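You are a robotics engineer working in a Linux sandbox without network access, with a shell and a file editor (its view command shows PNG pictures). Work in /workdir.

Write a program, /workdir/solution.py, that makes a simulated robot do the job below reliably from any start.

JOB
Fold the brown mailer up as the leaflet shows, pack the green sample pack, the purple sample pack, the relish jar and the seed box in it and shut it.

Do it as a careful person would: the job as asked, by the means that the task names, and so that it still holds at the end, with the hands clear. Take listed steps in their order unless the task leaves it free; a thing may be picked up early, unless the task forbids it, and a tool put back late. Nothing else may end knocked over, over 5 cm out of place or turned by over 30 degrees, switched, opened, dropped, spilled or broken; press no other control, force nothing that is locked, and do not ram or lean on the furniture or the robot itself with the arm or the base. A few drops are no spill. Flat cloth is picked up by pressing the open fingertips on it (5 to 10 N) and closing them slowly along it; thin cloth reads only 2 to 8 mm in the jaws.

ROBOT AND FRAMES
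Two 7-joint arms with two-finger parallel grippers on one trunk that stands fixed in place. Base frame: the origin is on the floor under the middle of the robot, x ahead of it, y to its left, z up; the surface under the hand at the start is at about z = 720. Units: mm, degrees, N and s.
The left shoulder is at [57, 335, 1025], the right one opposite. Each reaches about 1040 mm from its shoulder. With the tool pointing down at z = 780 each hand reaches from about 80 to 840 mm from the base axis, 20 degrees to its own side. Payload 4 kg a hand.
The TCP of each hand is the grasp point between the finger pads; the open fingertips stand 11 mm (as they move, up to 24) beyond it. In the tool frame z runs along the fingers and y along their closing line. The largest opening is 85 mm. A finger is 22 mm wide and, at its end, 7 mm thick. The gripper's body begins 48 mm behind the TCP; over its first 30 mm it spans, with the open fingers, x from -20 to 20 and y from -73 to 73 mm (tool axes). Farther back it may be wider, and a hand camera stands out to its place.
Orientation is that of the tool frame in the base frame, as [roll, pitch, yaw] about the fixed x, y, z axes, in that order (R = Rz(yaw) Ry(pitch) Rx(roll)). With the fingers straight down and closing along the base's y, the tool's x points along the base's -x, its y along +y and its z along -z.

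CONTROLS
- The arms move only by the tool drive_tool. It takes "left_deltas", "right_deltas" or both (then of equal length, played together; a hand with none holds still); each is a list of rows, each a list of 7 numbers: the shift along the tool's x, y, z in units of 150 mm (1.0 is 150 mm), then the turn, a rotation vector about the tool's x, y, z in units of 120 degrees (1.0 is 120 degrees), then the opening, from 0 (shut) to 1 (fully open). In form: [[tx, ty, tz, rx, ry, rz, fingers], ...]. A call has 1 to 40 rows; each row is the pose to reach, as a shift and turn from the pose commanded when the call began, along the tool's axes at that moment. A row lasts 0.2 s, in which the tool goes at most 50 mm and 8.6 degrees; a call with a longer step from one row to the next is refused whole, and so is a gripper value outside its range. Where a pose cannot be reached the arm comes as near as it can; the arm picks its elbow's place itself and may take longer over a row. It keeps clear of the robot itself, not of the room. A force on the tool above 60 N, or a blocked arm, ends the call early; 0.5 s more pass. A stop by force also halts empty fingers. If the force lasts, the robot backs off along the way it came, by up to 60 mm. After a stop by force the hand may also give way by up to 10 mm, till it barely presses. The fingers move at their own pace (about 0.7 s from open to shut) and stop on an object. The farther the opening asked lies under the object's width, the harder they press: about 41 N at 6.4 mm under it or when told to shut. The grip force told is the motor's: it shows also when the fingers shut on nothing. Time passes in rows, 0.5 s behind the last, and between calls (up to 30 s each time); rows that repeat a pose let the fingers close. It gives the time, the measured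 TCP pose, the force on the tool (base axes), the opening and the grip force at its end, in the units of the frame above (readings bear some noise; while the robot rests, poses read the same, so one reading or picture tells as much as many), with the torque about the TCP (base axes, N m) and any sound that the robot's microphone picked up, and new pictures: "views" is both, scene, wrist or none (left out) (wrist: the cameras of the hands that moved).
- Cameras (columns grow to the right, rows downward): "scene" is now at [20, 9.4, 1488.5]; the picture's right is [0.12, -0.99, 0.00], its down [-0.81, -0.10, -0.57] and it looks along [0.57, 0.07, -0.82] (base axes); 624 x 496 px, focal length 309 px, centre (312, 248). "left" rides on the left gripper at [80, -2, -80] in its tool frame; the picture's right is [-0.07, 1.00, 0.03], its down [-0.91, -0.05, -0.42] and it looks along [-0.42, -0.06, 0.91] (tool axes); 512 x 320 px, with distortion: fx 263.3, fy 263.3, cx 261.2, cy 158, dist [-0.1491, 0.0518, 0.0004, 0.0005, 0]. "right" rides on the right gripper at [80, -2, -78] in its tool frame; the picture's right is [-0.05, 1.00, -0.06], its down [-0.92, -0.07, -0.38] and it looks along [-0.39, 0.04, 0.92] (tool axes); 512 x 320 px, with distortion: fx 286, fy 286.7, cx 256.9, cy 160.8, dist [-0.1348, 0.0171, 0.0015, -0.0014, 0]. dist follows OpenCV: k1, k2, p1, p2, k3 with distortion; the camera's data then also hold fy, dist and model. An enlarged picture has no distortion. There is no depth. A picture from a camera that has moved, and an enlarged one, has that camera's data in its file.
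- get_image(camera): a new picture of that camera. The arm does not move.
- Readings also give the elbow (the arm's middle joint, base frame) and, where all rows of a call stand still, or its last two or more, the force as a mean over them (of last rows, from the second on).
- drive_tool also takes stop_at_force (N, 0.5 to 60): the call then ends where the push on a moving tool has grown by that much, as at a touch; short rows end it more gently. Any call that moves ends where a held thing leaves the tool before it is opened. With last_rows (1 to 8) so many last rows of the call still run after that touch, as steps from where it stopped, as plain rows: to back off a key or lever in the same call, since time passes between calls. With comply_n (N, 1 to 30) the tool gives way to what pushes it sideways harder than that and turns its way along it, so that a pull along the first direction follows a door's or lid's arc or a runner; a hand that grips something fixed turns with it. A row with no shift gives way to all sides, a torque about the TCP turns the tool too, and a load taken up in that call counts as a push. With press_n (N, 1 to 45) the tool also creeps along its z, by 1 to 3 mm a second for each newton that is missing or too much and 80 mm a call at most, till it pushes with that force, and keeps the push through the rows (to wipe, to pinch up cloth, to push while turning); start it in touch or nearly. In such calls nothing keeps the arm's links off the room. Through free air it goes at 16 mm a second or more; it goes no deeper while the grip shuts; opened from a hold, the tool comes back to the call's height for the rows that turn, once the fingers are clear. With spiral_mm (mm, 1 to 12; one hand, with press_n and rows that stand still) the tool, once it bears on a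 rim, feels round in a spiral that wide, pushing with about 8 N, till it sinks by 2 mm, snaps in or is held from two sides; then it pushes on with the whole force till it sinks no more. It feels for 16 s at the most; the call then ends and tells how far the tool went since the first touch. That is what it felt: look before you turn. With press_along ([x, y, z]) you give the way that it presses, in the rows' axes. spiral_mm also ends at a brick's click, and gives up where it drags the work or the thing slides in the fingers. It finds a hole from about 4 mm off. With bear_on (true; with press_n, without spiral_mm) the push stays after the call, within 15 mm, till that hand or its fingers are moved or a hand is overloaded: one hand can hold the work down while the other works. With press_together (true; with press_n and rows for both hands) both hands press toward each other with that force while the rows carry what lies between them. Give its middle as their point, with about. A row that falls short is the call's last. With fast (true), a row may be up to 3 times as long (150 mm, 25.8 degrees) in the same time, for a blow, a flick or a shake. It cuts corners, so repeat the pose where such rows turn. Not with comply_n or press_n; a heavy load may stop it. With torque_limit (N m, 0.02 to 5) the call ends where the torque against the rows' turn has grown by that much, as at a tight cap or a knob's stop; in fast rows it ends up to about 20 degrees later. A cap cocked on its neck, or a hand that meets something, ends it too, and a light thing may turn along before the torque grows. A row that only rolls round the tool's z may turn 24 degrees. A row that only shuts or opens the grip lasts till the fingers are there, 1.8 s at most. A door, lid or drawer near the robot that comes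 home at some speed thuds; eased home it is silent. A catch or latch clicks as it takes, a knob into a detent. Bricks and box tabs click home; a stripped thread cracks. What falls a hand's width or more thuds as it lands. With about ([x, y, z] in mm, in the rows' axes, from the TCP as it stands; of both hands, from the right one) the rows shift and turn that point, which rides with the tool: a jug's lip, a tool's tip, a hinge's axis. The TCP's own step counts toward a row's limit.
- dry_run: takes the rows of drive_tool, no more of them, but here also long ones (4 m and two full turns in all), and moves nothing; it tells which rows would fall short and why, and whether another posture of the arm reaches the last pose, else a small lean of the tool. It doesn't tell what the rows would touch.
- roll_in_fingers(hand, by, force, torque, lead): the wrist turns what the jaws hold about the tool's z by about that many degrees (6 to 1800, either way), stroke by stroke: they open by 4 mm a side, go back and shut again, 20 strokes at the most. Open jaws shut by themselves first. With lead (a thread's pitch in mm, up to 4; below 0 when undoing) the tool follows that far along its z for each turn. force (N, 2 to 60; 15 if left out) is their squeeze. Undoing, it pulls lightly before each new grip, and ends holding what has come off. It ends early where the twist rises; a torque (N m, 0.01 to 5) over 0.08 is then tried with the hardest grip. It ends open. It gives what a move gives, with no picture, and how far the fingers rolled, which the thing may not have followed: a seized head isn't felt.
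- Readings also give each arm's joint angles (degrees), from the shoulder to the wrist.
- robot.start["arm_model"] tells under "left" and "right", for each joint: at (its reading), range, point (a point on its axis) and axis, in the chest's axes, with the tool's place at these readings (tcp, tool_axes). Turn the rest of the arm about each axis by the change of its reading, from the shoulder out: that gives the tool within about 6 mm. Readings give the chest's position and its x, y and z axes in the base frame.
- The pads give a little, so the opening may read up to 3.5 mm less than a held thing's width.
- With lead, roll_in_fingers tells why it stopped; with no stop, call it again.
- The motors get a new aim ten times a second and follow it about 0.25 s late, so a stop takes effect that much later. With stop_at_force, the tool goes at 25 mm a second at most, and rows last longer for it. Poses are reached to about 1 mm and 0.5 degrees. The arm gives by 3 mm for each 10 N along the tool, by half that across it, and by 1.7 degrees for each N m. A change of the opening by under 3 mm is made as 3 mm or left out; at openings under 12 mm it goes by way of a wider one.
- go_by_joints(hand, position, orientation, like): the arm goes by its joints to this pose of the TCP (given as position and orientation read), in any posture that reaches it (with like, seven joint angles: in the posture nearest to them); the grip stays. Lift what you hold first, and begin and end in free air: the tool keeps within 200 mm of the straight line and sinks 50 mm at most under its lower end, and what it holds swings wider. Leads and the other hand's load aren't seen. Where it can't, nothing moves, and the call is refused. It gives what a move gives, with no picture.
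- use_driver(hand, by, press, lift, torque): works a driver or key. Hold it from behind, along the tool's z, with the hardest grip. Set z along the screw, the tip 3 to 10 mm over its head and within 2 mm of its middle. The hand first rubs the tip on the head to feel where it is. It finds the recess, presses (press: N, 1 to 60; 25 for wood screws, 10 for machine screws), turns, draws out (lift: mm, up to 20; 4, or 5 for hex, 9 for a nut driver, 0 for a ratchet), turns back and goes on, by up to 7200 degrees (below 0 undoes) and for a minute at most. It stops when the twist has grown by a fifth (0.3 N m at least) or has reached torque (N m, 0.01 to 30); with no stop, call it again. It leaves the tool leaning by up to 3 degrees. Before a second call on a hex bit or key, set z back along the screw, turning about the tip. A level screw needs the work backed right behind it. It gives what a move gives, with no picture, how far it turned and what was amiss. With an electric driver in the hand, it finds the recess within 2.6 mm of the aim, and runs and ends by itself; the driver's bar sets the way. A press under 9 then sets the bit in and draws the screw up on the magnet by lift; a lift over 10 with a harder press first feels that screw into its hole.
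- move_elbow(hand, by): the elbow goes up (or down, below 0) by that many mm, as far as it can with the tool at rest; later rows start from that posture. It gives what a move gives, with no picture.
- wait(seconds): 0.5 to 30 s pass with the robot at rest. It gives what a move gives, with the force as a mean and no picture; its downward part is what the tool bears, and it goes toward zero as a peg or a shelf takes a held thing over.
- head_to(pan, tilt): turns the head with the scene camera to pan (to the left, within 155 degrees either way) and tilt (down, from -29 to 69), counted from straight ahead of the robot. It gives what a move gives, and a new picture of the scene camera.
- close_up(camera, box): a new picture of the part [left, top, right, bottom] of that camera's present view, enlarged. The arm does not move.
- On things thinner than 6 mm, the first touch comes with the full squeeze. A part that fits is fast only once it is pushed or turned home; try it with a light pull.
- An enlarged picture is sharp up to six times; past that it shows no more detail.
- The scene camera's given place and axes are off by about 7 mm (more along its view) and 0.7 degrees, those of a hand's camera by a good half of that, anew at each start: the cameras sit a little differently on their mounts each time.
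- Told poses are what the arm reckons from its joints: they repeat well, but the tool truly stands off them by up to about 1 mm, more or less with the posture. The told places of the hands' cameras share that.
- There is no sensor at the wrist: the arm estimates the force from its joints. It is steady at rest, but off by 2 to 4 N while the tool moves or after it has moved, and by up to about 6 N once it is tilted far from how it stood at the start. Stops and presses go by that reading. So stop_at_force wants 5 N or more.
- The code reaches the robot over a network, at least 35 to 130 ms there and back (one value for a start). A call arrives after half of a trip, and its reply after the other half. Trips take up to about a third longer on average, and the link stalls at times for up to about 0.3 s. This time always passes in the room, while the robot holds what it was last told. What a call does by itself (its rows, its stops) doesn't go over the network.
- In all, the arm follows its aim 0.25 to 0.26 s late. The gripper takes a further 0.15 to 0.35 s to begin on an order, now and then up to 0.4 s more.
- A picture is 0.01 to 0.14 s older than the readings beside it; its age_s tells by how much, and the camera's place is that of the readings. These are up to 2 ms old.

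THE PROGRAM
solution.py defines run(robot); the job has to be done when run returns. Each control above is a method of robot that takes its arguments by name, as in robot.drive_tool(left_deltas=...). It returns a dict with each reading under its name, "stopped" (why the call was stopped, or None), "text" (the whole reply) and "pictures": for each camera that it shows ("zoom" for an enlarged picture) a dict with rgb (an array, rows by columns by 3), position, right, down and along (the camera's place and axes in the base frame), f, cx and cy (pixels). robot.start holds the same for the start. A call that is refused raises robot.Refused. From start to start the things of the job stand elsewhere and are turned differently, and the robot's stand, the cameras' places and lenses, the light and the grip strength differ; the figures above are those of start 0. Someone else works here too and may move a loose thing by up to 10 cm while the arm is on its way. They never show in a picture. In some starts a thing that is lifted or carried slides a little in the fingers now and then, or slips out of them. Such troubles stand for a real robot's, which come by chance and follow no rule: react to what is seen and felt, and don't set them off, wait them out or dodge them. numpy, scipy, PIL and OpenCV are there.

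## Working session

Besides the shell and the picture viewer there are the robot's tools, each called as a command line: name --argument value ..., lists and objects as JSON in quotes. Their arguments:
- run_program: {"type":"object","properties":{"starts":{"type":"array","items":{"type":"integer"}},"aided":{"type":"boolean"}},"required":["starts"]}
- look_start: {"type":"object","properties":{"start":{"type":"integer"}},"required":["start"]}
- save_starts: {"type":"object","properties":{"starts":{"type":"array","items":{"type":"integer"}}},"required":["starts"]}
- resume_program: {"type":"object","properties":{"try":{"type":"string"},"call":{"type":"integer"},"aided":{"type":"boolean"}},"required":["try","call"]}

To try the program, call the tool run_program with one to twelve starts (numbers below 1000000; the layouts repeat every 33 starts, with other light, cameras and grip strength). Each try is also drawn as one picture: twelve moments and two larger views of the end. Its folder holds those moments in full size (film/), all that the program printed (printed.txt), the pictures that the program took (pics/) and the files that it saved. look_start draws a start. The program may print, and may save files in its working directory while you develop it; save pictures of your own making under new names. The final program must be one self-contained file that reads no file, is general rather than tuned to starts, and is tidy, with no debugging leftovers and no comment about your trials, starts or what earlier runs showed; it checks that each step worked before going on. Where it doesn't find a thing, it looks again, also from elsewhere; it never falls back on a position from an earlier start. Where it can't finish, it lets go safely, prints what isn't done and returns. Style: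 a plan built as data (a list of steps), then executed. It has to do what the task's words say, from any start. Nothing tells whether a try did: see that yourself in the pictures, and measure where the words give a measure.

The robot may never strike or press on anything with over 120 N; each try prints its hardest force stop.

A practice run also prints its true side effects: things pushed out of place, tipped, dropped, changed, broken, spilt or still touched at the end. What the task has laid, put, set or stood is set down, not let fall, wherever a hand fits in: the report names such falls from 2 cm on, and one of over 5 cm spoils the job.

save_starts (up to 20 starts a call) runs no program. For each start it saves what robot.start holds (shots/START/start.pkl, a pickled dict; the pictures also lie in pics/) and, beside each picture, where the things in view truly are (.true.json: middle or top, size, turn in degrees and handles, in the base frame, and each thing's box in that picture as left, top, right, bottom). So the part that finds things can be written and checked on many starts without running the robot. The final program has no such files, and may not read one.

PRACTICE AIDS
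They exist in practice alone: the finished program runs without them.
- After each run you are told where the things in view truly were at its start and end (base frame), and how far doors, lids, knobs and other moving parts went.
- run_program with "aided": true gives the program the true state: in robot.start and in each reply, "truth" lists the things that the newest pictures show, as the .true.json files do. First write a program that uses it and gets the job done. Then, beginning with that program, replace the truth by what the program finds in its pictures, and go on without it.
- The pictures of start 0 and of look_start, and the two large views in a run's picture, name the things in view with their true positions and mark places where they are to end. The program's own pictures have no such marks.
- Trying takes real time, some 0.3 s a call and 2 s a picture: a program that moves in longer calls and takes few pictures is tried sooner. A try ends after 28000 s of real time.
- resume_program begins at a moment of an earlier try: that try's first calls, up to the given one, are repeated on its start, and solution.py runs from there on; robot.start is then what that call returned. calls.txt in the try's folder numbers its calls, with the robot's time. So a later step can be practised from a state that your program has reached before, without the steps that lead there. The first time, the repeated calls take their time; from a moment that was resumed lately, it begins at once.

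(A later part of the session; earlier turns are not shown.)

```bash
cd /workdir && ls && wc -l src/*.py && cat b.sh l.sh && cat src/1_rig.py src/2_model.py
```

```text
__pycache__
b.sh
dev
l.sh
p.sh
pics
runs
shots
solution.py
src
start0
  259 src/1_rig.py
   99 src/2_model.py
  237 src/3_see.py
  184 src/4_job.py
  345 src/5_fold.py
  185 src/6_goods.py
  134 src/7_plan.py
 1443 total
#!/bin/bash
# ./b.sh [extra files]: development build;  ./b.sh final: the program alone
cd /workdir
if [ "$1" = final ]; then cat src/[1-7]_*.py > solution.py; else cat src/[1-7]_*.py dev/hooks.py "$@" > solution.py; fi
python3 -m py_compile solution.py
#!/bin/bash
# logs of all tries of the newest run; optional grep pattern
n=$(ls -d /workdir/runs/* | sed 's/.*runs\///; s/_.*//' | sort -n | tail -1)
for d in /workdir/runs/${n}_*; do echo "== $(basename $d) $(tail -1 $d/calls.txt)"; grep -E "${1:-.}" $d/log.txt | cut -c1-${2:-400}; tail -4 $d/printed.txt; done
"""Folds a mailer up from its flat blank, packs four goods in it and shuts it.

Card springs back, so each fold is taken well past its angle and held there while the other hand keeps the mailer
in place. After every step both hands leave the view, and a model of the mailer or of the goods is fitted to a new
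picture to check the step. The plan is the list of steps at the end of this file. Units: mm, degrees, N and s.
"""
import contextlib
import itertools
import math
import re
from collections import namedtuple

import cv2
import numpy as np
from scipy.spatial import cKDTree
from scipy.spatial.transform import Rotation

# ---------------------------------------------------------------------------------------------------- geometry

X, Y, Z = np.eye(3)


def cos(degrees):
    return math.cos(math.radians(degrees))


def sin(degrees):
    return math.sin(math.radians(degrees))


def tan(degrees):
    return math.tan(math.radians(degrees))


def wrap(degrees, period=360):
    return (degrees + period / 2) % period - period / 2


def bearing(v):
    return math.degrees(math.atan2(v[1], v[0]))


def unit(v):
    return np.asarray(v, float) / np.linalg.norm(v)


def rotation(vector):
    return cv2.Rodrigues(np.radians(np.asarray(vector, float)))[0]


def frame(origin, axes=np.eye(3)):
    T = np.eye(4)
    T[:3, :3], T[:3, 3] = axes, origin
    return T


def place(point, yaw):
    return frame(point, rotation(yaw * Z))


def yaw_of(T):
    return bearing(T[:3, 0])


def apply(T, points):
    return np.asarray(points, float) @ T[:3, :3].T + T[:3, 3]


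def within(T, points):
    """The points as seen from the frame T."""
    return apply(np.linalg.inv(T), points)


def turn_between(A, B):
    return Rotation.from_matrix(A[:3, :3].T @ B[:3, :3]).as_rotvec(degrees=True)


def blend(A, B, share):
    return frame(A[:3, 3] + share * (B - A)[:3, 3], A[:3, :3] @ rotation(share * turn_between(A, B)))


# ---------------------------------------------------------------------------------------------------- the arms

HANDS = ("left", "right")
SIDE = {"left": -1, "right": 1}
OTHER = {"left": "right", "right": "left"}
SHOULDER = {hand: np.array([57.0, -335 * side, 1025]) for hand, side in SIDE.items()}
FULL_OPENING, WRIST_BEHIND_TCP = 85.0, 310.0
FINGER_HALF_WIDTH, FINGER_THICKNESS = 11.0, 6.5
HANGING = np.diag([1.0, -1.0, -1.0])


def tip_reach(opening):
    """How far the fingertips stand beyond the TCP at this opening."""
    return math.sqrt(57.0 ** 2 - (opening / 2 - 6.2) ** 2) - 33.0


def tool_pose(tip, along, camera_side, opening):
    """The pose with the fingertips at tip, the fingers pointing along and the hand's camera toward camera_side."""
    x = unit(camera_side - along * np.dot(camera_side, along))
    return frame(tip - along * tip_reach(opening), np.column_stack([x, np.cross(along, x), along]))


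def swing_to(along):
    """The rotation vector that tips a hanging tool into this direction."""
    axis = np.array([along[1], -along[0], 0.0])
    size = np.linalg.norm(axis)
    return axis / max(size, 1e-9) * math.degrees(math.atan2(size, -along[2]))


def middle_heading(hand, point):
    """Where the hand's camera faces when the wrist's roll is in the middle of its range."""
    return bearing(point - SHOULDER[hand]) + 25 * SIDE[hand]


def posture(hand, T):
    """A pose as position, swing and heading; the heading is counted within the range of that hand's wrist."""
    swing, middle = swing_to(T[:3, 2]), middle_heading(hand, T[:3, 3])
    return np.r_[T[:3, 3], swing[:2], middle + wrap(bearing(rotation(-swing) @ T[:3, 0]) - middle)]


def from_posture(p):
    return frame(p[:3], rotation([p[3], p[4], 0]) @ rotation(p[5] * Z) @ HANGING)


def leaning(tip, heading, lean, opening, tilt=0):
    """The pose whose camera faces heading; the hand leans toward its camera, and tilts along its closing line."""
    axes = rotation(heading * Z) @ rotation(tilt * X) @ rotation(lean * Y) @ HANGING
    return frame(tip - axes[:, 2] * tip_reach(opening), axes)


HOME = {hand: from_posture([400, -330 * side, 1090, 0, 0, 110 * side]) for hand, side in SIDE.items()}
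HOME_JOINTS = [-45, 30, -70, 100, 30, 85, 65]


def ease(hand, T):
    """The margin, in about mm, by which the arm holds this pose while the other hand is at home."""
    wrist, outward = apply(T, -WRIST_BEHIND_TCP * Z), unit((T[:3, 3] - SHOULDER[hand]) * [1, 1, 0])
    stretch = np.linalg.norm(wrist - SHOULDER[hand])
    roll = posture(hand, T)[5] - middle_heading(hand, T[:3, 3])
    return min(712 - stretch, stretch - 280, 3 * (145 - abs(roll)), 400 * (T[:3, 2] @ outward + sin(20)),
               np.linalg.norm((wrist - HOME[OTHER[hand]][:3, 3])[:2]) - 190)


class Trouble(Exception):
    """Something did not go as planned."""


class Rig:
    """The robot, driven through absolute tool poses."""

    def __init__(self, robot):
        self.robot, self.reading, self.clicks = robot, robot.start, 0
        self.aim = {hand: self.pose(hand) for hand in HANDS}
        self.jaws = {hand: self.opening(hand) for hand in HANDS}

    def pose(self, hand):
        axes = Rotation.from_euler("xyz", self.reading[hand + "_orientation"], degrees=True).as_matrix()
        return frame(self.reading[hand + "_position"], axes)

    def opening(self, hand):
        return self.reading[hand + "_opening"]

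    def squeeze(self, hand):
        return self.reading[hand + "_finger_force"]

    def tip(self, hand):
        return apply(self.pose(hand), Z * tip_reach(self.opening(hand)))

    def call(self, control, **arguments):
        try:
            reply = getattr(self.robot, control)(**arguments)
        except self.robot.Refused as refusal:
            raise Trouble(f"{control} was refused: {refusal}")
        self.reading = {**self.reading, **reply}
        self.clicks += sum(line.count("click") for line in reply["text"].splitlines() if line.startswith("heard"))
        return reply

    def wait(self, seconds):
        self.call("wait", seconds=seconds)

    def row(self, hand, pose, opening):
        return [*map(float, within(self.aim[hand], pose[:3, 3]) / 150),
                *map(float, turn_between(self.aim[hand], pose) / 120), float(np.clip(opening / FULL_OPENING, 0, 1))]

    def split(self, paths, step, spin):
        """Cuts the hands' paths into equally many rows, none longer than step and spin."""
        rows = {hand: [(self.aim[hand], self.jaws[hand])] for hand in paths}
        for i in range(max(map(len, paths.values()))):
            legs = {}
            for hand, path in paths.items():
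                station = path[min(i, len(path) - 1)]
                legs[hand] = rows[hand][-1] + (station if isinstance(station, tuple) else (station, rows[hand][-1][1]))
            length = max(max(np.linalg.norm((B - A)[:3, 3]) / step, np.linalg.norm(turn_between(A, B)) / spin)
                         for A, _, B, _ in legs.values())
            shares = np.linspace(0, 1, max(1, math.ceil(length - 1e-6)) + 1)[1:]
            for hand, (A, a, B, b) in legs.items():
                rows[hand] += [(blend(A, B, s), a + (b - a) * s) for s in shares]
        return {hand: r[1:] for hand, r in rows.items()}

    def drive(self, paths, step=40.0, spin=8.0, touch=None, carrying=False):
        """Leads each hand through its stations, in step with the other. Tells whether a touch ended the move.

        A station is a pose, or a pose with the opening to have there. step and spin are per row.
        """
        rows, options = self.split(paths, step, spin), {"stop_at_force": touch} if touch else {}
        first, total = 0, len(next(iter(rows.values())))
        while first < total:
            part = {hand: r[first:first + 40] for hand, r in rows.items()}
            reply = self.call("drive_tool", **{hand + "_deltas": [self.row(hand, *station) for station in p]
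                                               for hand, p in part.items()}, **options)
            stopped = reply["stopped"] or ("a pose was out of reach" if "out of reach" in reply["text"] else None)
            for hand, p in part.items():
                self.aim[hand], self.jaws[hand] = p[-1]
            if not stopped:
                first += 40
                continue
            self.aim.update({hand: self.pose(hand) for hand in (HANDS if "measured" in stopped else part)})
            if touch and "as much as was asked" in stopped:
                return True
            if carrying or "left the tool" not in stopped:
                raise Trouble(stopped)
            # Card that slides off an empty finger is told like a lost load, so the move goes on from that row.
            row = re.search(r"row (\d+)", stopped)
            first = min(first + (int(row.group(1)) - 1 if row else 39), total - 1)
        return False

    def travel(self, goals, opening=None, step=44.0, carrying=False):
        """Moves through free air along lists of poses; each wrist rolls the way round that its joint allows."""
        if opening is not None:
            self.jaws.update(dict.fromkeys(goals, opening))
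        paths = {hand: [posture(hand, self.aim[hand])] for hand in goals}
        for i in range(max(map(len, goals.values()))):
            legs = {hand: (paths[hand][-1], posture(hand, g[min(i, len(g) - 1)])) for hand, g in goals.items()}
            length = max(max(np.linalg.norm((b - a)[:3]) / step, np.linalg.norm((b - a)[3:]) / 8.2)
                         for a, b in legs.values())
            for hand, (a, b) in legs.items():
                paths[hand] += list(np.linspace(a, b, max(1, math.ceil(length)) + 1)[1:])
        self.drive({hand: [from_posture(p) for p in path[1:]] for hand, path in paths.items()}, 49, 8.5,
                   carrying=carrying)

    def set_jaws(self, hand, opening):
        self.drive({hand: [(self.aim[hand], opening)]})

    def reset_arm(self, hand):
        """Brings an arm that is high over the table home by its joints, with its elbow up."""
        orientation = Rotation.from_matrix(HOME[hand][:3, :3]).as_euler("xyz", degrees=True)
        self.call("go_by_joints", hand=hand, position=HOME[hand][:3, 3].tolist(), orientation=orientation.tolist(),
                  like=HOME_JOINTS)
        self.aim[hand] = HOME[hand]

    def go_home(self):
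        away = [hand for hand in HANDS if self.aim[hand] is not HOME[hand]]
        if away:
            self.travel({hand: [HOME[hand]] for hand in away})
        for hand in away:
            self.reset_arm(hand)


# ---------------------------------------------------------------------------------------------------- the things

CARD = 3.0
Panel = namedtuple("Panel", "parent hinge outward outline cut")


def both_sides(half):
    return half + [(-x, y) for x, y in reversed(half)]


def make_panels():
    """The flat blank in the mailer's frame: the origin is under the middle of the base, and y runs toward the lid.

    A panel extends outward from its hinge on its parent. cut is the edge that faces up when the panel stands.
    """
    ear = [(96.5, 59.5), (143, 59.5), (146.5, 63), (146.5, 96), (123, 110), (96.5, 111.5)]
    wing = [(87.5, 117), (100, 121), (112, 130.5), (124, 144.5), (135, 162), (135, 199), (87.5, 216.5)]
    tuck = [(82.5, 224.2), (82.5, 255.5), (80, 265.5), (72.5, 273), (62.5, 275.5)]
    panels = {
        "base": Panel(None, (0, 0), (0, 1), both_sides([(98, -56.5), (98, 56.5)]), []),
        "front wall": Panel("base", (0, -56.5), (0, -1), both_sides([(96.5, -114), (96.5, -56.5)]),
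                            both_sides([(96.5, -114)])),
        "back wall": Panel("base", (0, 56.5), (0, 1), both_sides([(96.5, 56.5), (96.5, 114.5)]), []),
        "lid": Panel("back wall", (0, 114.5), (0, 1), both_sides([(87.5, 114.5), (87.5, 224.2)]), []),
        "tuck flap": Panel("lid", (0, 224.2), (0, 1), both_sides(tuck), both_sides(tuck[-1:])),
    }
    for hand, side in SIDE.items():
        for name, parent, hinge, outline, cut_corners in (
                ("front ear", "front wall", 95, [(x, -y) for x, y in ear], 3),
                ("back ear", "back wall", 95, ear, 3),
                ("lid wing", "lid", 87, wing, 2),
                ("outer wall", "base", 98.2, [(98.2, -58), (156.3, -58), (156.3, 58), (98.2, 58)], 0),
                ("wall top", hand + " outer wall", 156.3, [(156.3, -54), (163.1, -54), (163.1, 54), (156.3, 54)], 0),
                ("inner wall", hand + " wall top", 163.1, [(163.1, -54), (217.5, -51), (217.5, 51), (163.1, 54)], 0)):
            outline = [(side * x, y) for x, y in outline]
            panels[f"{hand} {name}"] = Panel(parent, (side * hinge, 0), (side, 0), outline, outline[::-1][:cut_corners])
    return panels


PANELS = make_panels()
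FLAT = dict.fromkeys(PANELS, 0.0)
SLABS = {name: np.array([(x, y, z) for x, y in panel.outline for z in (0, CARD)]) for name, panel in PANELS.items()}
MIDDLE = np.array([0, 45.0, 0])


def panel_frames(M, angles):
    """For each panel, the motion from its place in the flat blank to where these angles put it in a mailer at M."""
    frames = {"base": M}
    for name, panel in PANELS.items():
        if panel.parent:
            pivot = np.array([*panel.hinge, CARD / 2])
            axes = rotation(np.array([panel.outward[1], -panel.outward[0], 0]) * angles[name])
            frames[name] = frames[panel.parent] @ frame(pivot - axes @ pivot, axes)
    return frames


def mailer_solids(M, angles, names=PANELS):
    """The mailer as convex solids, each given by its corners."""
    frames = panel_frames(M, angles)
    return [apply(frames[name], SLABS[name]) for name in names]


def block(width, length, height):
    return np.array([(x * width / 2, y * length / 2, z) for x in (-1, 1) for y in (-1, 1) for z in (0, height)])


def rings(levels, y=0.0):
    return np.array([(radius * cos(a), y + radius * sin(a), z) for radius, z in levels for a in range(0, 360, 15)])


# A kind's shape is what shows its colour, in units of its width and height, with x across the width. length is
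# in widths, or None for a round thing. The sizes are rough ones that the pictures refine.
Kind = namedtuple("Kind", "shape width length height colour")
PACK = [block(1, 2, 0.55), block(1, 0.36, 1)] + [
    rings([(0.44 * cos(a), 0.52 + 0.46 * sin(a)) for a in range(0, 90, 20)], y) for y in (-0.47, 0.47)]
GOODS = {
    "green sample pack": Kind(PACK, 36, 2, 33.5, lambda v: (v.green - 0.2) / 0.12),
    "purple sample pack": Kind(PACK, 36, 2, 33.5,
                               lambda v: np.minimum((v.dark - 0.55) / 0.25 - 5 * v.yellow, (0.15 - v.green) / 0.1)),
    "relish jar": Kind([rings([(0.5, 0.76), (0.5, 1)])], 47.5, None, 34, lambda v: (v.gold - 0.42) / 0.15),
    "seed box": Kind([block(1, 1.55, 1)], 40, 1.55, 18, lambda v: (v.yellow - 0.55) / 0.2),
}


class Thing(namedtuple("Thing", "name point yaw width height match")):
    """One of the goods as it was seen: point is the middle of its foot, match how well the picture showed it."""

    @property
    def length(self):
        return self.width * (GOODS[self.name].length or 1)

    def solids(self):
        T = place(self.point, self.yaw)
        return [apply(T, solid * [self.width, self.width, self.height]) for solid in GOODS[self.name].shape]

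    def bulk(self):
        return apply(place(self.point, self.yaw), block(self.width, self.length, self.height))
```

```bash
cd /workdir && cat src/3_see.py src/4_job.py
```

```text
# ---------------------------------------------------------------------------------------------------- pictures

def filled(outlines, shape):
    mask = np.zeros(shape, np.uint8)
    for corners in outlines:
        cv2.fillConvexPoly(mask, cv2.convexHull(np.round(corners * 16).astype(np.int32)), 1, shift=4)
    return mask


def distance_from(mask):
    return cv2.distanceTransform((mask == 0).astype(np.uint8), cv2.DIST_L2, 5)


def sample(image, pixels, outside=0.0):
    return cv2.remap(image, pixels.astype(np.float32), None, cv2.INTER_LINEAR, borderValue=outside)


class View:
    """A picture with its camera. mount is how that camera truly sits against its told pose."""

    def __init__(self, picture, camera, mount):
        self.camera, self.mount = camera, mount
        self.told = frame(picture["position"], np.column_stack([picture[k] for k in ("right", "down", "along")]))
        self.focus, self.centre = picture["f"], np.array([picture["cx"], picture["cy"]])
        self.logs = np.log(cv2.GaussianBlur(picture["rgb"].astype(np.float32), (0, 0), 0.8) + 8)
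        self.shape = self.logs.shape[:2]

    def pose(self, mount=None):
        mount = self.mount if mount is None else mount
        return self.told @ frame(mount[:3], rotation(mount[3:]))

    def project(self, solids, mount=None):
        inverse = np.linalg.inv(self.pose(mount))
        seen = [apply(inverse, points) for points in solids]
        return [self.centre + self.focus * p[..., :2] / np.maximum(p[..., 2:], 20) for p in seen]

    def cover(self, solids):
        return filled(self.project(solids), self.shape) > 0

    def balance(self, solids):
        """Counts all colours from that of the table, which is taken from around these solids."""
        cover = self.cover(solids)
        around = ~cover & (distance_from(cover) < 60)
        table = np.median(self.logs[around if around.any() else ~around], axis=0)
        red, green, blue = np.moveaxis(self.logs - table, -1, 0)
        self.yellow, self.gold, self.green = (red + green) / 2 - blue, green - blue, green - red
        self.dark = -(red + green + blue) / 3
        level = np.clip(np.median(self.yellow[cover]) / 2 if cover.any() else 0, 0.12, 0.22)
        self.card = np.clip((self.yellow / level - 1) / 0.8, -1, 1).astype(np.float32)
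        lines = cv2.morphologyEx(self.dark, cv2.MORPH_TOPHAT, np.ones((7, 7), np.uint8))
        self.cut = cv2.GaussianBlur(np.clip(lines / 0.3, 0, 1), (0, 0), 1.2)
        return self


def table_grid(middle, reach, cell):
    steps = [np.arange(-(r // cell), r // cell + 1) * cell for r in reach]
    return np.stack(np.meshgrid(*steps, [0.0], indexing="ij"), -1)[:, :, 0] + middle


def search(view, evidence, solids_at, near, reach, yaws, cell, clutter=None):
    """Where, within reach of a point on the table, a shape's outline matches best: (match from 0 to 1, point, yaw).

    evidence runs from -1 to 1 and should be high inside the outline; clutter should be low just outside it.
    """
    eye, best = view.pose()[:3, 3], (0.0, np.array(near, float), yaws[0])
    for _ in range(2):
        spot, matches = best[1], []
        shadows = [[((eye + (s - eye) * (spot[2] - eye[2]) / (s[:, 2:] - eye[2]) - spot) / cell)[:, 1::-1]
                    for s in solids_at(spot, yaw)] for yaw in yaws]
        half = int(max(np.abs(s).max() for shadow in shadows for s in shadow)) + 6
        grid = table_grid(near, np.add(reach, half * cell), cell)
        pixels = view.project([grid])[0]
        inner, outer = sample(evidence, pixels), sample(evidence if clutter is None else clutter, pixels)
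        for yaw, shadow in zip(yaws, shadows):
            inside = filled([s + half for s in shadow], (2 * half + 1,) * 2) > 0
            means = [cv2.matchTemplate(image, (mask / mask.sum()).astype(np.float32), cv2.TM_CCORR)
                     for image, mask in ((inner, inside), (outer, ~inside & (distance_from(inside) <= 4)))]
            _, match, _, (column, row) = cv2.minMaxLoc((means[0] - means[1]) / 2)
            matches.append((match, grid[row + half, column + half], yaw))
        best = max(matches, key=lambda m: m[0])
    return best


def rim(outlines, shape):
    """Marks along the outer rim of some outlines: the two corners that each lies between, its share, its normal."""
    marks, first = [], 0
    for corners in outlines:
        hull = cv2.convexHull(corners.astype(np.float32), returnPoints=False)[:, 0]
        for a, b in zip(hull, np.roll(hull, -1)):
            side = corners[b] - corners[a]
            length = np.linalg.norm(side)
            count = min(int(length / 3 + 0.7), 200)
            marks += [(first + a, first + b, (k + 0.5) / count, side[1] / length, -side[0] / length)
                      for k in range(count)]
        first += len(corners)
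    marks = np.array(marks).reshape(-1, 5)
    beyond = on_rim(marks, outlines)[:, None] + marks[:, None, 3:] * np.array([[1.5], [3], [6]])
    return marks[sample(filled(outlines, shape).astype(np.float32), beyond, 1.0).max(axis=1) < 0.5]


def on_rim(marks, outlines):
    corners = np.vstack(outlines)
    return corners[marks[:, 0].astype(int)] * (1 - marks[:, 2:3]) + corners[marks[:, 1].astype(int)] * marks[:, 2:3]


def fit(sights, guess, spread, reaches=(14, 9, 5, 4, 4)):
    """Adjusts values till the outlines that they give lie on the edges seen. Returns them and the share that does.

    A sight is an evidence picture with the function that draws the outlines in it. spread is how far each value
    may be expected to lie from the guess.
    """
    guess, spread = np.array(guess, float), np.array(spread, float)
    values, on_edge = guess.copy(), 0.0
    for reach in reaches:
        slopes, misses, steps = [], [], np.arange(-reach, reach, 0.125)
        for evidence, draw in sights:
            outlines = draw(values)
            marks = rim(outlines, evidence.shape)
            if not len(marks):
                continue
            points, normals = on_rim(marks, outlines), marks[:, 3:]
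            profiles = np.cumsum(sample(evidence, points[:, None] + normals[:, None] * steps[:, None]), axis=1)
            misses.append(steps[profiles.argmax(axis=1)])
            slopes.append(np.column_stack([((on_rim(marks, draw(values + nudge)) - points) * normals).sum(axis=1) * 100
                                           for nudge in np.diag(spread / 100)]))
        if not slopes:
            break
        slopes, misses = np.vstack(slopes), np.concatenate(misses)
        weights = found = np.abs(misses) < reach - 0.5
        for scale in (reach / 2, reach / 4, 1.0, 1.0):
            weighted = slopes.T * weights * 0.3
            change = np.linalg.solve(weighted @ slopes + np.eye(len(guess)),
                                     weighted @ misses - (values - guess) / spread)
            left = misses - slopes @ change
            weights = found / (1 + (left / scale) ** 2) ** 2
        values, on_edge = values + change * spread, float(np.mean(found & (np.abs(left) < 2)))
    return values, on_edge


def calibrate(views, M):
    """How the cameras truly sit on their mounts and where the flat blank lies, from several views of it."""
    cameras = sorted({view.camera for view in views})
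    spread = [20, 20, 3] + [s * (1 if camera == "scene" else 0.6) for camera in cameras for s in (4, 4, 6, .4, .4, .4)]

    def sight(view):
        first = 3 + 6 * cameras.index(view.camera)
        return view.card, lambda p: view.project(mailer_solids(place((*p[:2], M[2, 3]), p[2]), FLAT), p[first:first + 6])

    values, on_edge = fit([sight(view) for view in views], [*M[:2, 3], yaw_of(M)] + [0] * 6 * len(cameras), spread,
                          reaches=(40, 28, 20, 12, 6, 4, 4))
    return dict(zip(cameras, values[3:].reshape(-1, 6))), place((*values[:2], M[2, 3]), values[2]), on_edge


def fit_mailer(views, M, angles):
    """The mailer's frame that suits the views, with small changes to the angles of the panels that stand free."""
    free = ["tuck flap"] if angles["tuck flap"] else []
    if angles["back wall"] > 20:
        free = ["back wall", "tuck flap"] + [f"{hand} lid wing" for hand in HANDS]
    for hand in HANDS:
        if 10 < angles[f"{hand} outer wall"] < 80:
            free += [f"{hand} outer wall", f"{hand} inner wall"]

    def state(p):
        return place((*p[:2], M[2, 3]), p[2]), {**angles, **dict(zip(free, p[3:]))}

    values, on_edge = fit([(view.card, lambda p, view=view: view.project(mailer_solids(*state(p)))) for view in views],
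                          [*M[:2, 3], yaw_of(M)] + [angles[name] for name in free], [8, 8, 4] + [4] * len(free))
    return (*state(values), on_edge)


def panel_angle(views, M, angles, name):
    """The angle of one panel at which the outline holds the most card and its cut edge lies on a dark line."""
    corners = [(*corner, CARD / 2) for corner in PANELS[name].cut]
    cut = np.array([p for a, b in zip(corners, corners[1:]) for p in np.linspace(a, b, int(math.dist(a, b)))])

    def agreement(angle):
        trial = {**angles, name: angle}
        total = -0.5 * abs(angle - angles[name])
        for view in views:
            total += view.card[view.cover(mailer_solids(M, trial))].sum()
            if corners:
                total += 25 * sample(view.cut, view.project([apply(panel_frames(M, trial)[name], cut[None])])[0]).sum()
        return total

    low, high = (-66, 132) if name.endswith(("ear", "wing")) else (0, 93) if name == "lid" else (0, 120)
    rough = max(range(low, high + 1, 3), key=agreement)
    return float(max(range(max(low, rough - 2), min(high, rough + 2) + 1), key=agreement))


def find_thing(view, name, near, reach, others=(), screens=()):
    """The best likeness of one of the goods within reach of a point. others are left aside; screens may hide it."""
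    kind = GOODS[name]
    evidence = np.clip(kind.colour(view), -1, 1)
    clutter = np.maximum(evidence, np.clip((view.dark - 0.7) / 0.2, -1, 0))
    hidden = view.cover(screens)
    evidence[hidden], clutter[hidden] = 0.02, -1
    taken = distance_from(view.cover([solid for other in others for solid in other.solids()])) <= 2
    evidence[taken] = clutter[taken] = -1
    match, point, yaw = search(view, evidence, lambda p, yaw: Thing(name, p, yaw, kind.width, kind.height, 0).solids(),
                               near, reach, range(0, 180, 15) if kind.length else [0], 3.0, clutter)

    def thing(p):
        return Thing(name, np.array([*p[:2], near[2]]), *p[2:], match)

    values, _ = fit([(evidence, lambda p: view.project(thing(p).solids()))],
                    [*point[:2], yaw, kind.width, kind.height], [6, 6, 12, 2, 1.2])
    return thing(values)


class TableMap:
    """The table from above: the room that is free round each cell, and where other things stand on it."""

    CELL = 5.0

    def __init__(self, view, start, known):
        self.grid = table_grid((620, 0, start[2]), (440, 640), self.CELL)
        colours = cv2.GaussianBlur(np.dstack([view.dark, 2 * view.yellow, 2 * view.green]), (0, 0), 0.8)
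        edges = np.sqrt((cv2.Sobel(colours, -1, 1, 0) ** 2 + cv2.Sobel(colours, -1, 0, 1) ** 2).sum(axis=-1)) / 8
        edges[distance_from(view.cover(known)) <= 6] = 0
        busy = sample(cv2.dilate(edges, np.ones((3, 3), np.uint8)), view.project([self.grid])[0], 1.0) > 0.05
        room = distance_from(busy) * self.CELL
        patches = cv2.connectedComponents((room > 20).astype(np.uint8))[1]
        top = patches == self.value(patches, start)
        self.room = room * top
        self.clutter = self.grid[busy & (filled([np.argwhere(top)[:, ::-1]], top.shape) > 0)]

    def cells(self, points):
        return ((np.asarray(points) - self.grid[0, 0]) / self.CELL)[..., 1::-1]

    def value(self, layer, points):
        column, row = np.clip(np.round(self.cells(points)), 0, np.array(layer.shape[::-1]) - 1).astype(int).T
        return layer[row, column]

    def distance_from(self, solids):
        return distance_from(filled([self.cells(solid) for solid in solids], self.room.shape)) * self.CELL


# ---------------------------------------------------------------------------------------------------- looking

ROUGH_TABLE = 720.0
HEAD_TILT = 52
MAILER_ZONE = np.array([(x, y, 0) for x in (-265, 265) for y in (-150, 305)])
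HANDY_SPOT, NEAR_X = np.array([505.0, -20]), 425.0
GOOD_MATCH = 0.42


class Job:
    """What is known of the work: the mailer's frame M and its panels' angles, the goods and the table."""

    def __init__(self, robot):
        self.rig = Rig(robot)
        self.sizes = {camera: picture["rgb"].shape[1::-1] for camera, picture in robot.start["pictures"].items()}
        self.mounts = {camera: np.zeros(6) for camera in self.sizes}
        self.M, self.angles = place((600, 0, ROUGH_TABLE), 0), dict(FLAT)
        self.things, self.locked = {}, set()
        self.whole_scene = self.map = self.work_spot = self.near_spot = self.load = None

    @property
    def table(self):
        return self.M[2, 3]

    def mailer(self, names=PANELS):
        return mailer_solids(self.M, self.angles, names)

    def at(self, hand, tip, lean, roll, opening=0.0, push=None):
        """The tool pose with the fingertips at tip, in the mailer's frame mirrored so that +x is the hand's own side.

        lean is outward and toward the lid. roll 0 has the camera toward the lid, 90 inward and 180 to the front.
        With push, it is the fingertips' foremost corner in that direction that comes to lie at tip.
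        """
        along = unit([-tan(lean[0]), -tan(lean[1]), -1])
        camera = rotation(swing_to(along)) @ [-sin(roll), cos(roll), 0]
        tip, mirror = np.array(tip, float), np.array([SIDE[hand], 1, 1])
        if push is not None:
            tip -= push * (FINGER_HALF_WIDTH * abs(push @ camera) + FINGER_THICKNESS * abs(push @ np.cross(along, camera)))
        return self.M @ tool_pose(tip * mirror, along * mirror, camera * mirror, opening)

    def view(self, camera, points=None):
        """A new picture without distortion; that of the scene camera can be enlarged to some points."""
        box = [0, 0, *self.sizes[camera]]
        if points is not None:
            pixels = np.clip(self.whole_scene.project([np.asarray(points)])[0], 0, self.sizes[camera])
            box = [*pixels.min(axis=0), *pixels.max(axis=0)]
        reply = self.rig.call("close_up", camera=camera, box=[int(side) for side in box])
        return View(reply["pictures"]["zoom"], camera, self.mounts[camera])

    def view_around(self, point, reach):
        return self.view("scene", point + block(2 * reach[0], 2 * reach[1], 0))

    def turn_head(self, pan):
        self.rig.call("head_to", pan=pan, tilt=HEAD_TILT)
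        self.whole_scene = self.view("scene")

    def seek_mailer(self):
        """Searches the table for the mailer, ahead and then to either side."""
        for pan in (0, 35, -35):
            self.turn_head(pan)
            view = self.whole_scene.balance(self.mailer())
            match, point, yaw = search(view, view.card, lambda p, yaw: mailer_solids(place(p, yaw), self.angles),
                                       (600 * cos(pan), 600 * sin(pan), self.table), (300, 420), range(0, 360, 4), 5.0)
            if match > 0.55:
                self.M = place(point, yaw)
                return
        raise Trouble("the mailer is not in sight")

    def locate(self, panels=(), more_views=()):
        """Measures where the mailer lies and the angles of some of its panels."""
        for _ in range(3):
            views = [v.balance(self.mailer()) for v in (self.view("scene", apply(self.M, MAILER_ZONE)), *more_views)]
            M, angles = self.M, dict(self.angles)
            for _ in range(2):
                for name in panels:
                    angles[name] = panel_angle(views, M, angles, name)
                M, angles, on_edge = fit_mailer(views[:1], M, angles)
            if on_edge > 0.55:
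                self.M, self.angles = M, angles
                return
            self.seek_mailer()
        raise Trouble("the mailer's shape is not the expected one")

    def look_for(self, name, view, near, reach):
        """That one of the goods if the view shows it within reach of a point, else None."""
        others = [thing for thing in self.things.values() if thing.name != name]
        screens = self.mailer(["front wall"] if self.locked else [])
        thing = find_thing(view, name, near, reach, others, screens)
        return thing if thing.match > GOOD_MATCH else None

    def lookouts(self, name):
        """Views in which to look for one of the goods, each with the part of the table that it serves."""
        if name in self.things:
            last = self.things[name]
            view = self.view_around(last.point, (200, 200))
            yield view.balance(self.mailer() + last.solids()), last.point, (130, 130)
        middle = np.array([660, 0, self.table])
        yield self.view_around(middle, (380, 540)).balance(self.mailer()), middle, (360, 520)
        for hand, x in itertools.product(HANDS, (720, 480)):
            point = np.array([x, -SIDE[hand] * 170, self.table])
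            self.rig.travel({hand: [leaning(point + 310 * Z, 0, -20, FULL_OPENING)]}, FULL_OPENING)
            view = self.view(hand)
            self.rig.go_home()
            yield view.balance(self.mailer() + [point + block(100, 100, 0)]), point + 130 * X, (150, 300)

    def find(self, name):
        for view, near, reach in self.lookouts(name):
            thing = self.look_for(name, view, near, reach)
            if thing:
                foot = self.table + CARD * self.in_box(thing.point)
                self.things[name] = thing._replace(point=np.array([*thing.point[:2], foot]))
                return self.things[name]
        raise Trouble(f"the {name} is not in sight")

    def in_box(self, point):
        return bool(np.all(np.abs(within(self.M, point)[:2]) < (92, 56)))


def find_mailer(job):
    """Finds the blank, feels how high it lies, and sets the three cameras right by their views of it."""
    rig = job.rig
    rig.drive({hand: [frame((*T[:2, 3], HOME[hand][2, 3]), T[:3, :3])] for hand, T in rig.aim.items()})
    for hand in HANDS:
        rig.reset_arm(hand)
    job.seek_mailer()
    middle = apply(job.M, MIDDLE)
    hand = "left" if middle[1] > 0 else "right"

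    def finger(height):
        return leaning(middle + height * Z, 110 * SIDE[hand], 0, 0)

    rig.travel({hand: [finger(180), finger(25)]}, 0)
    if not rig.drive({hand: [finger(-25)]}, step=2, touch=6):
        raise Trouble("the table was not felt")
    job.M[2, 3] = rig.tip(hand)[2] - CARD
    rig.drive({hand: [finger(180)]})
    views = []
    for turn in (130, -50):
        spots = {h: np.array([min(middle[0], 620), np.clip(middle[1], -140, 140) - 165 * side, job.table + 170])
                 for h, side in SIDE.items()}
        poses = {h: [leaning(p, bearing(p - SHOULDER[h]) + SIDE[h] * turn, 0, FULL_OPENING)] for h, p in spots.items()}
        if not views:
            rig.travel({hand: poses[hand]})
        rig.travel(poses, FULL_OPENING)
        views += [job.view(h) for h in HANDS]
    rig.go_home()
    views.append(job.view_around(middle, (260, 260)))
    mounts, M, on_edge = calibrate([view.balance(job.mailer()) for view in views], job.M)
    if on_edge < 0.7:
        raise Trouble("the cameras do not agree on the blank")
    job.mounts, job.M = mounts, M


def find_goods(job):
    """Finds the goods and maps the table round them. The two yellow ones are told apart by trying either first."""
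    view, near, reach = next(job.lookouts(None))
    trials = []
    for order in (list(GOODS), list(GOODS)[::-1]):
        found = []
        for name in order:
            found.append(find_thing(view, name, near, reach, found))
        trials.append(found)
    best = max(trials, key=lambda found: sum(thing.match for thing in found))
    job.things = {thing.name: thing for thing in best if thing.match > GOOD_MATCH}
    known = job.mailer() + [(job.things.get(name) or job.find(name)).bulk() for name in GOODS]
    job.map = TableMap(job.view_around(near, (440, 600)).balance(job.mailer()), apply(job.M, MIDDLE), known)
    choose_work_spot(job)


def choose_work_spot(job):
    """Picks the place for folding: handy for both arms, on the table top, and with the wrists off other things."""
    clutter = cKDTree(job.map.clutter)

    def cost(spot):
        M = place((*spot, job.table), -90)
        corners = apply(M, [(x, y, 0) for x in (-245, 245) for y in (NEAR_X - spot[0], 0)])
        middle, *wrists = clutter.query(apply(M, [MIDDLE, (-400, -70, 0), (400, -70, 0)]))[0]
        return (3 * np.maximum(0, 50 - job.map.value(job.map.room, corners)).sum() + 3 * max(0, 265 - middle)
                + np.maximum(0, 140 - np.array(wrists)).sum() + 0.3 * math.dist(spot, HANDY_SPOT))

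    x, y = min((HANDY_SPOT + shift for shift in itertools.product((-20, -10, 0), range(-50, 51, 10))), key=cost)
    job.work_spot, job.near_spot = place((x, y, job.table), -90), place((NEAR_X, y, job.table), -90)
```

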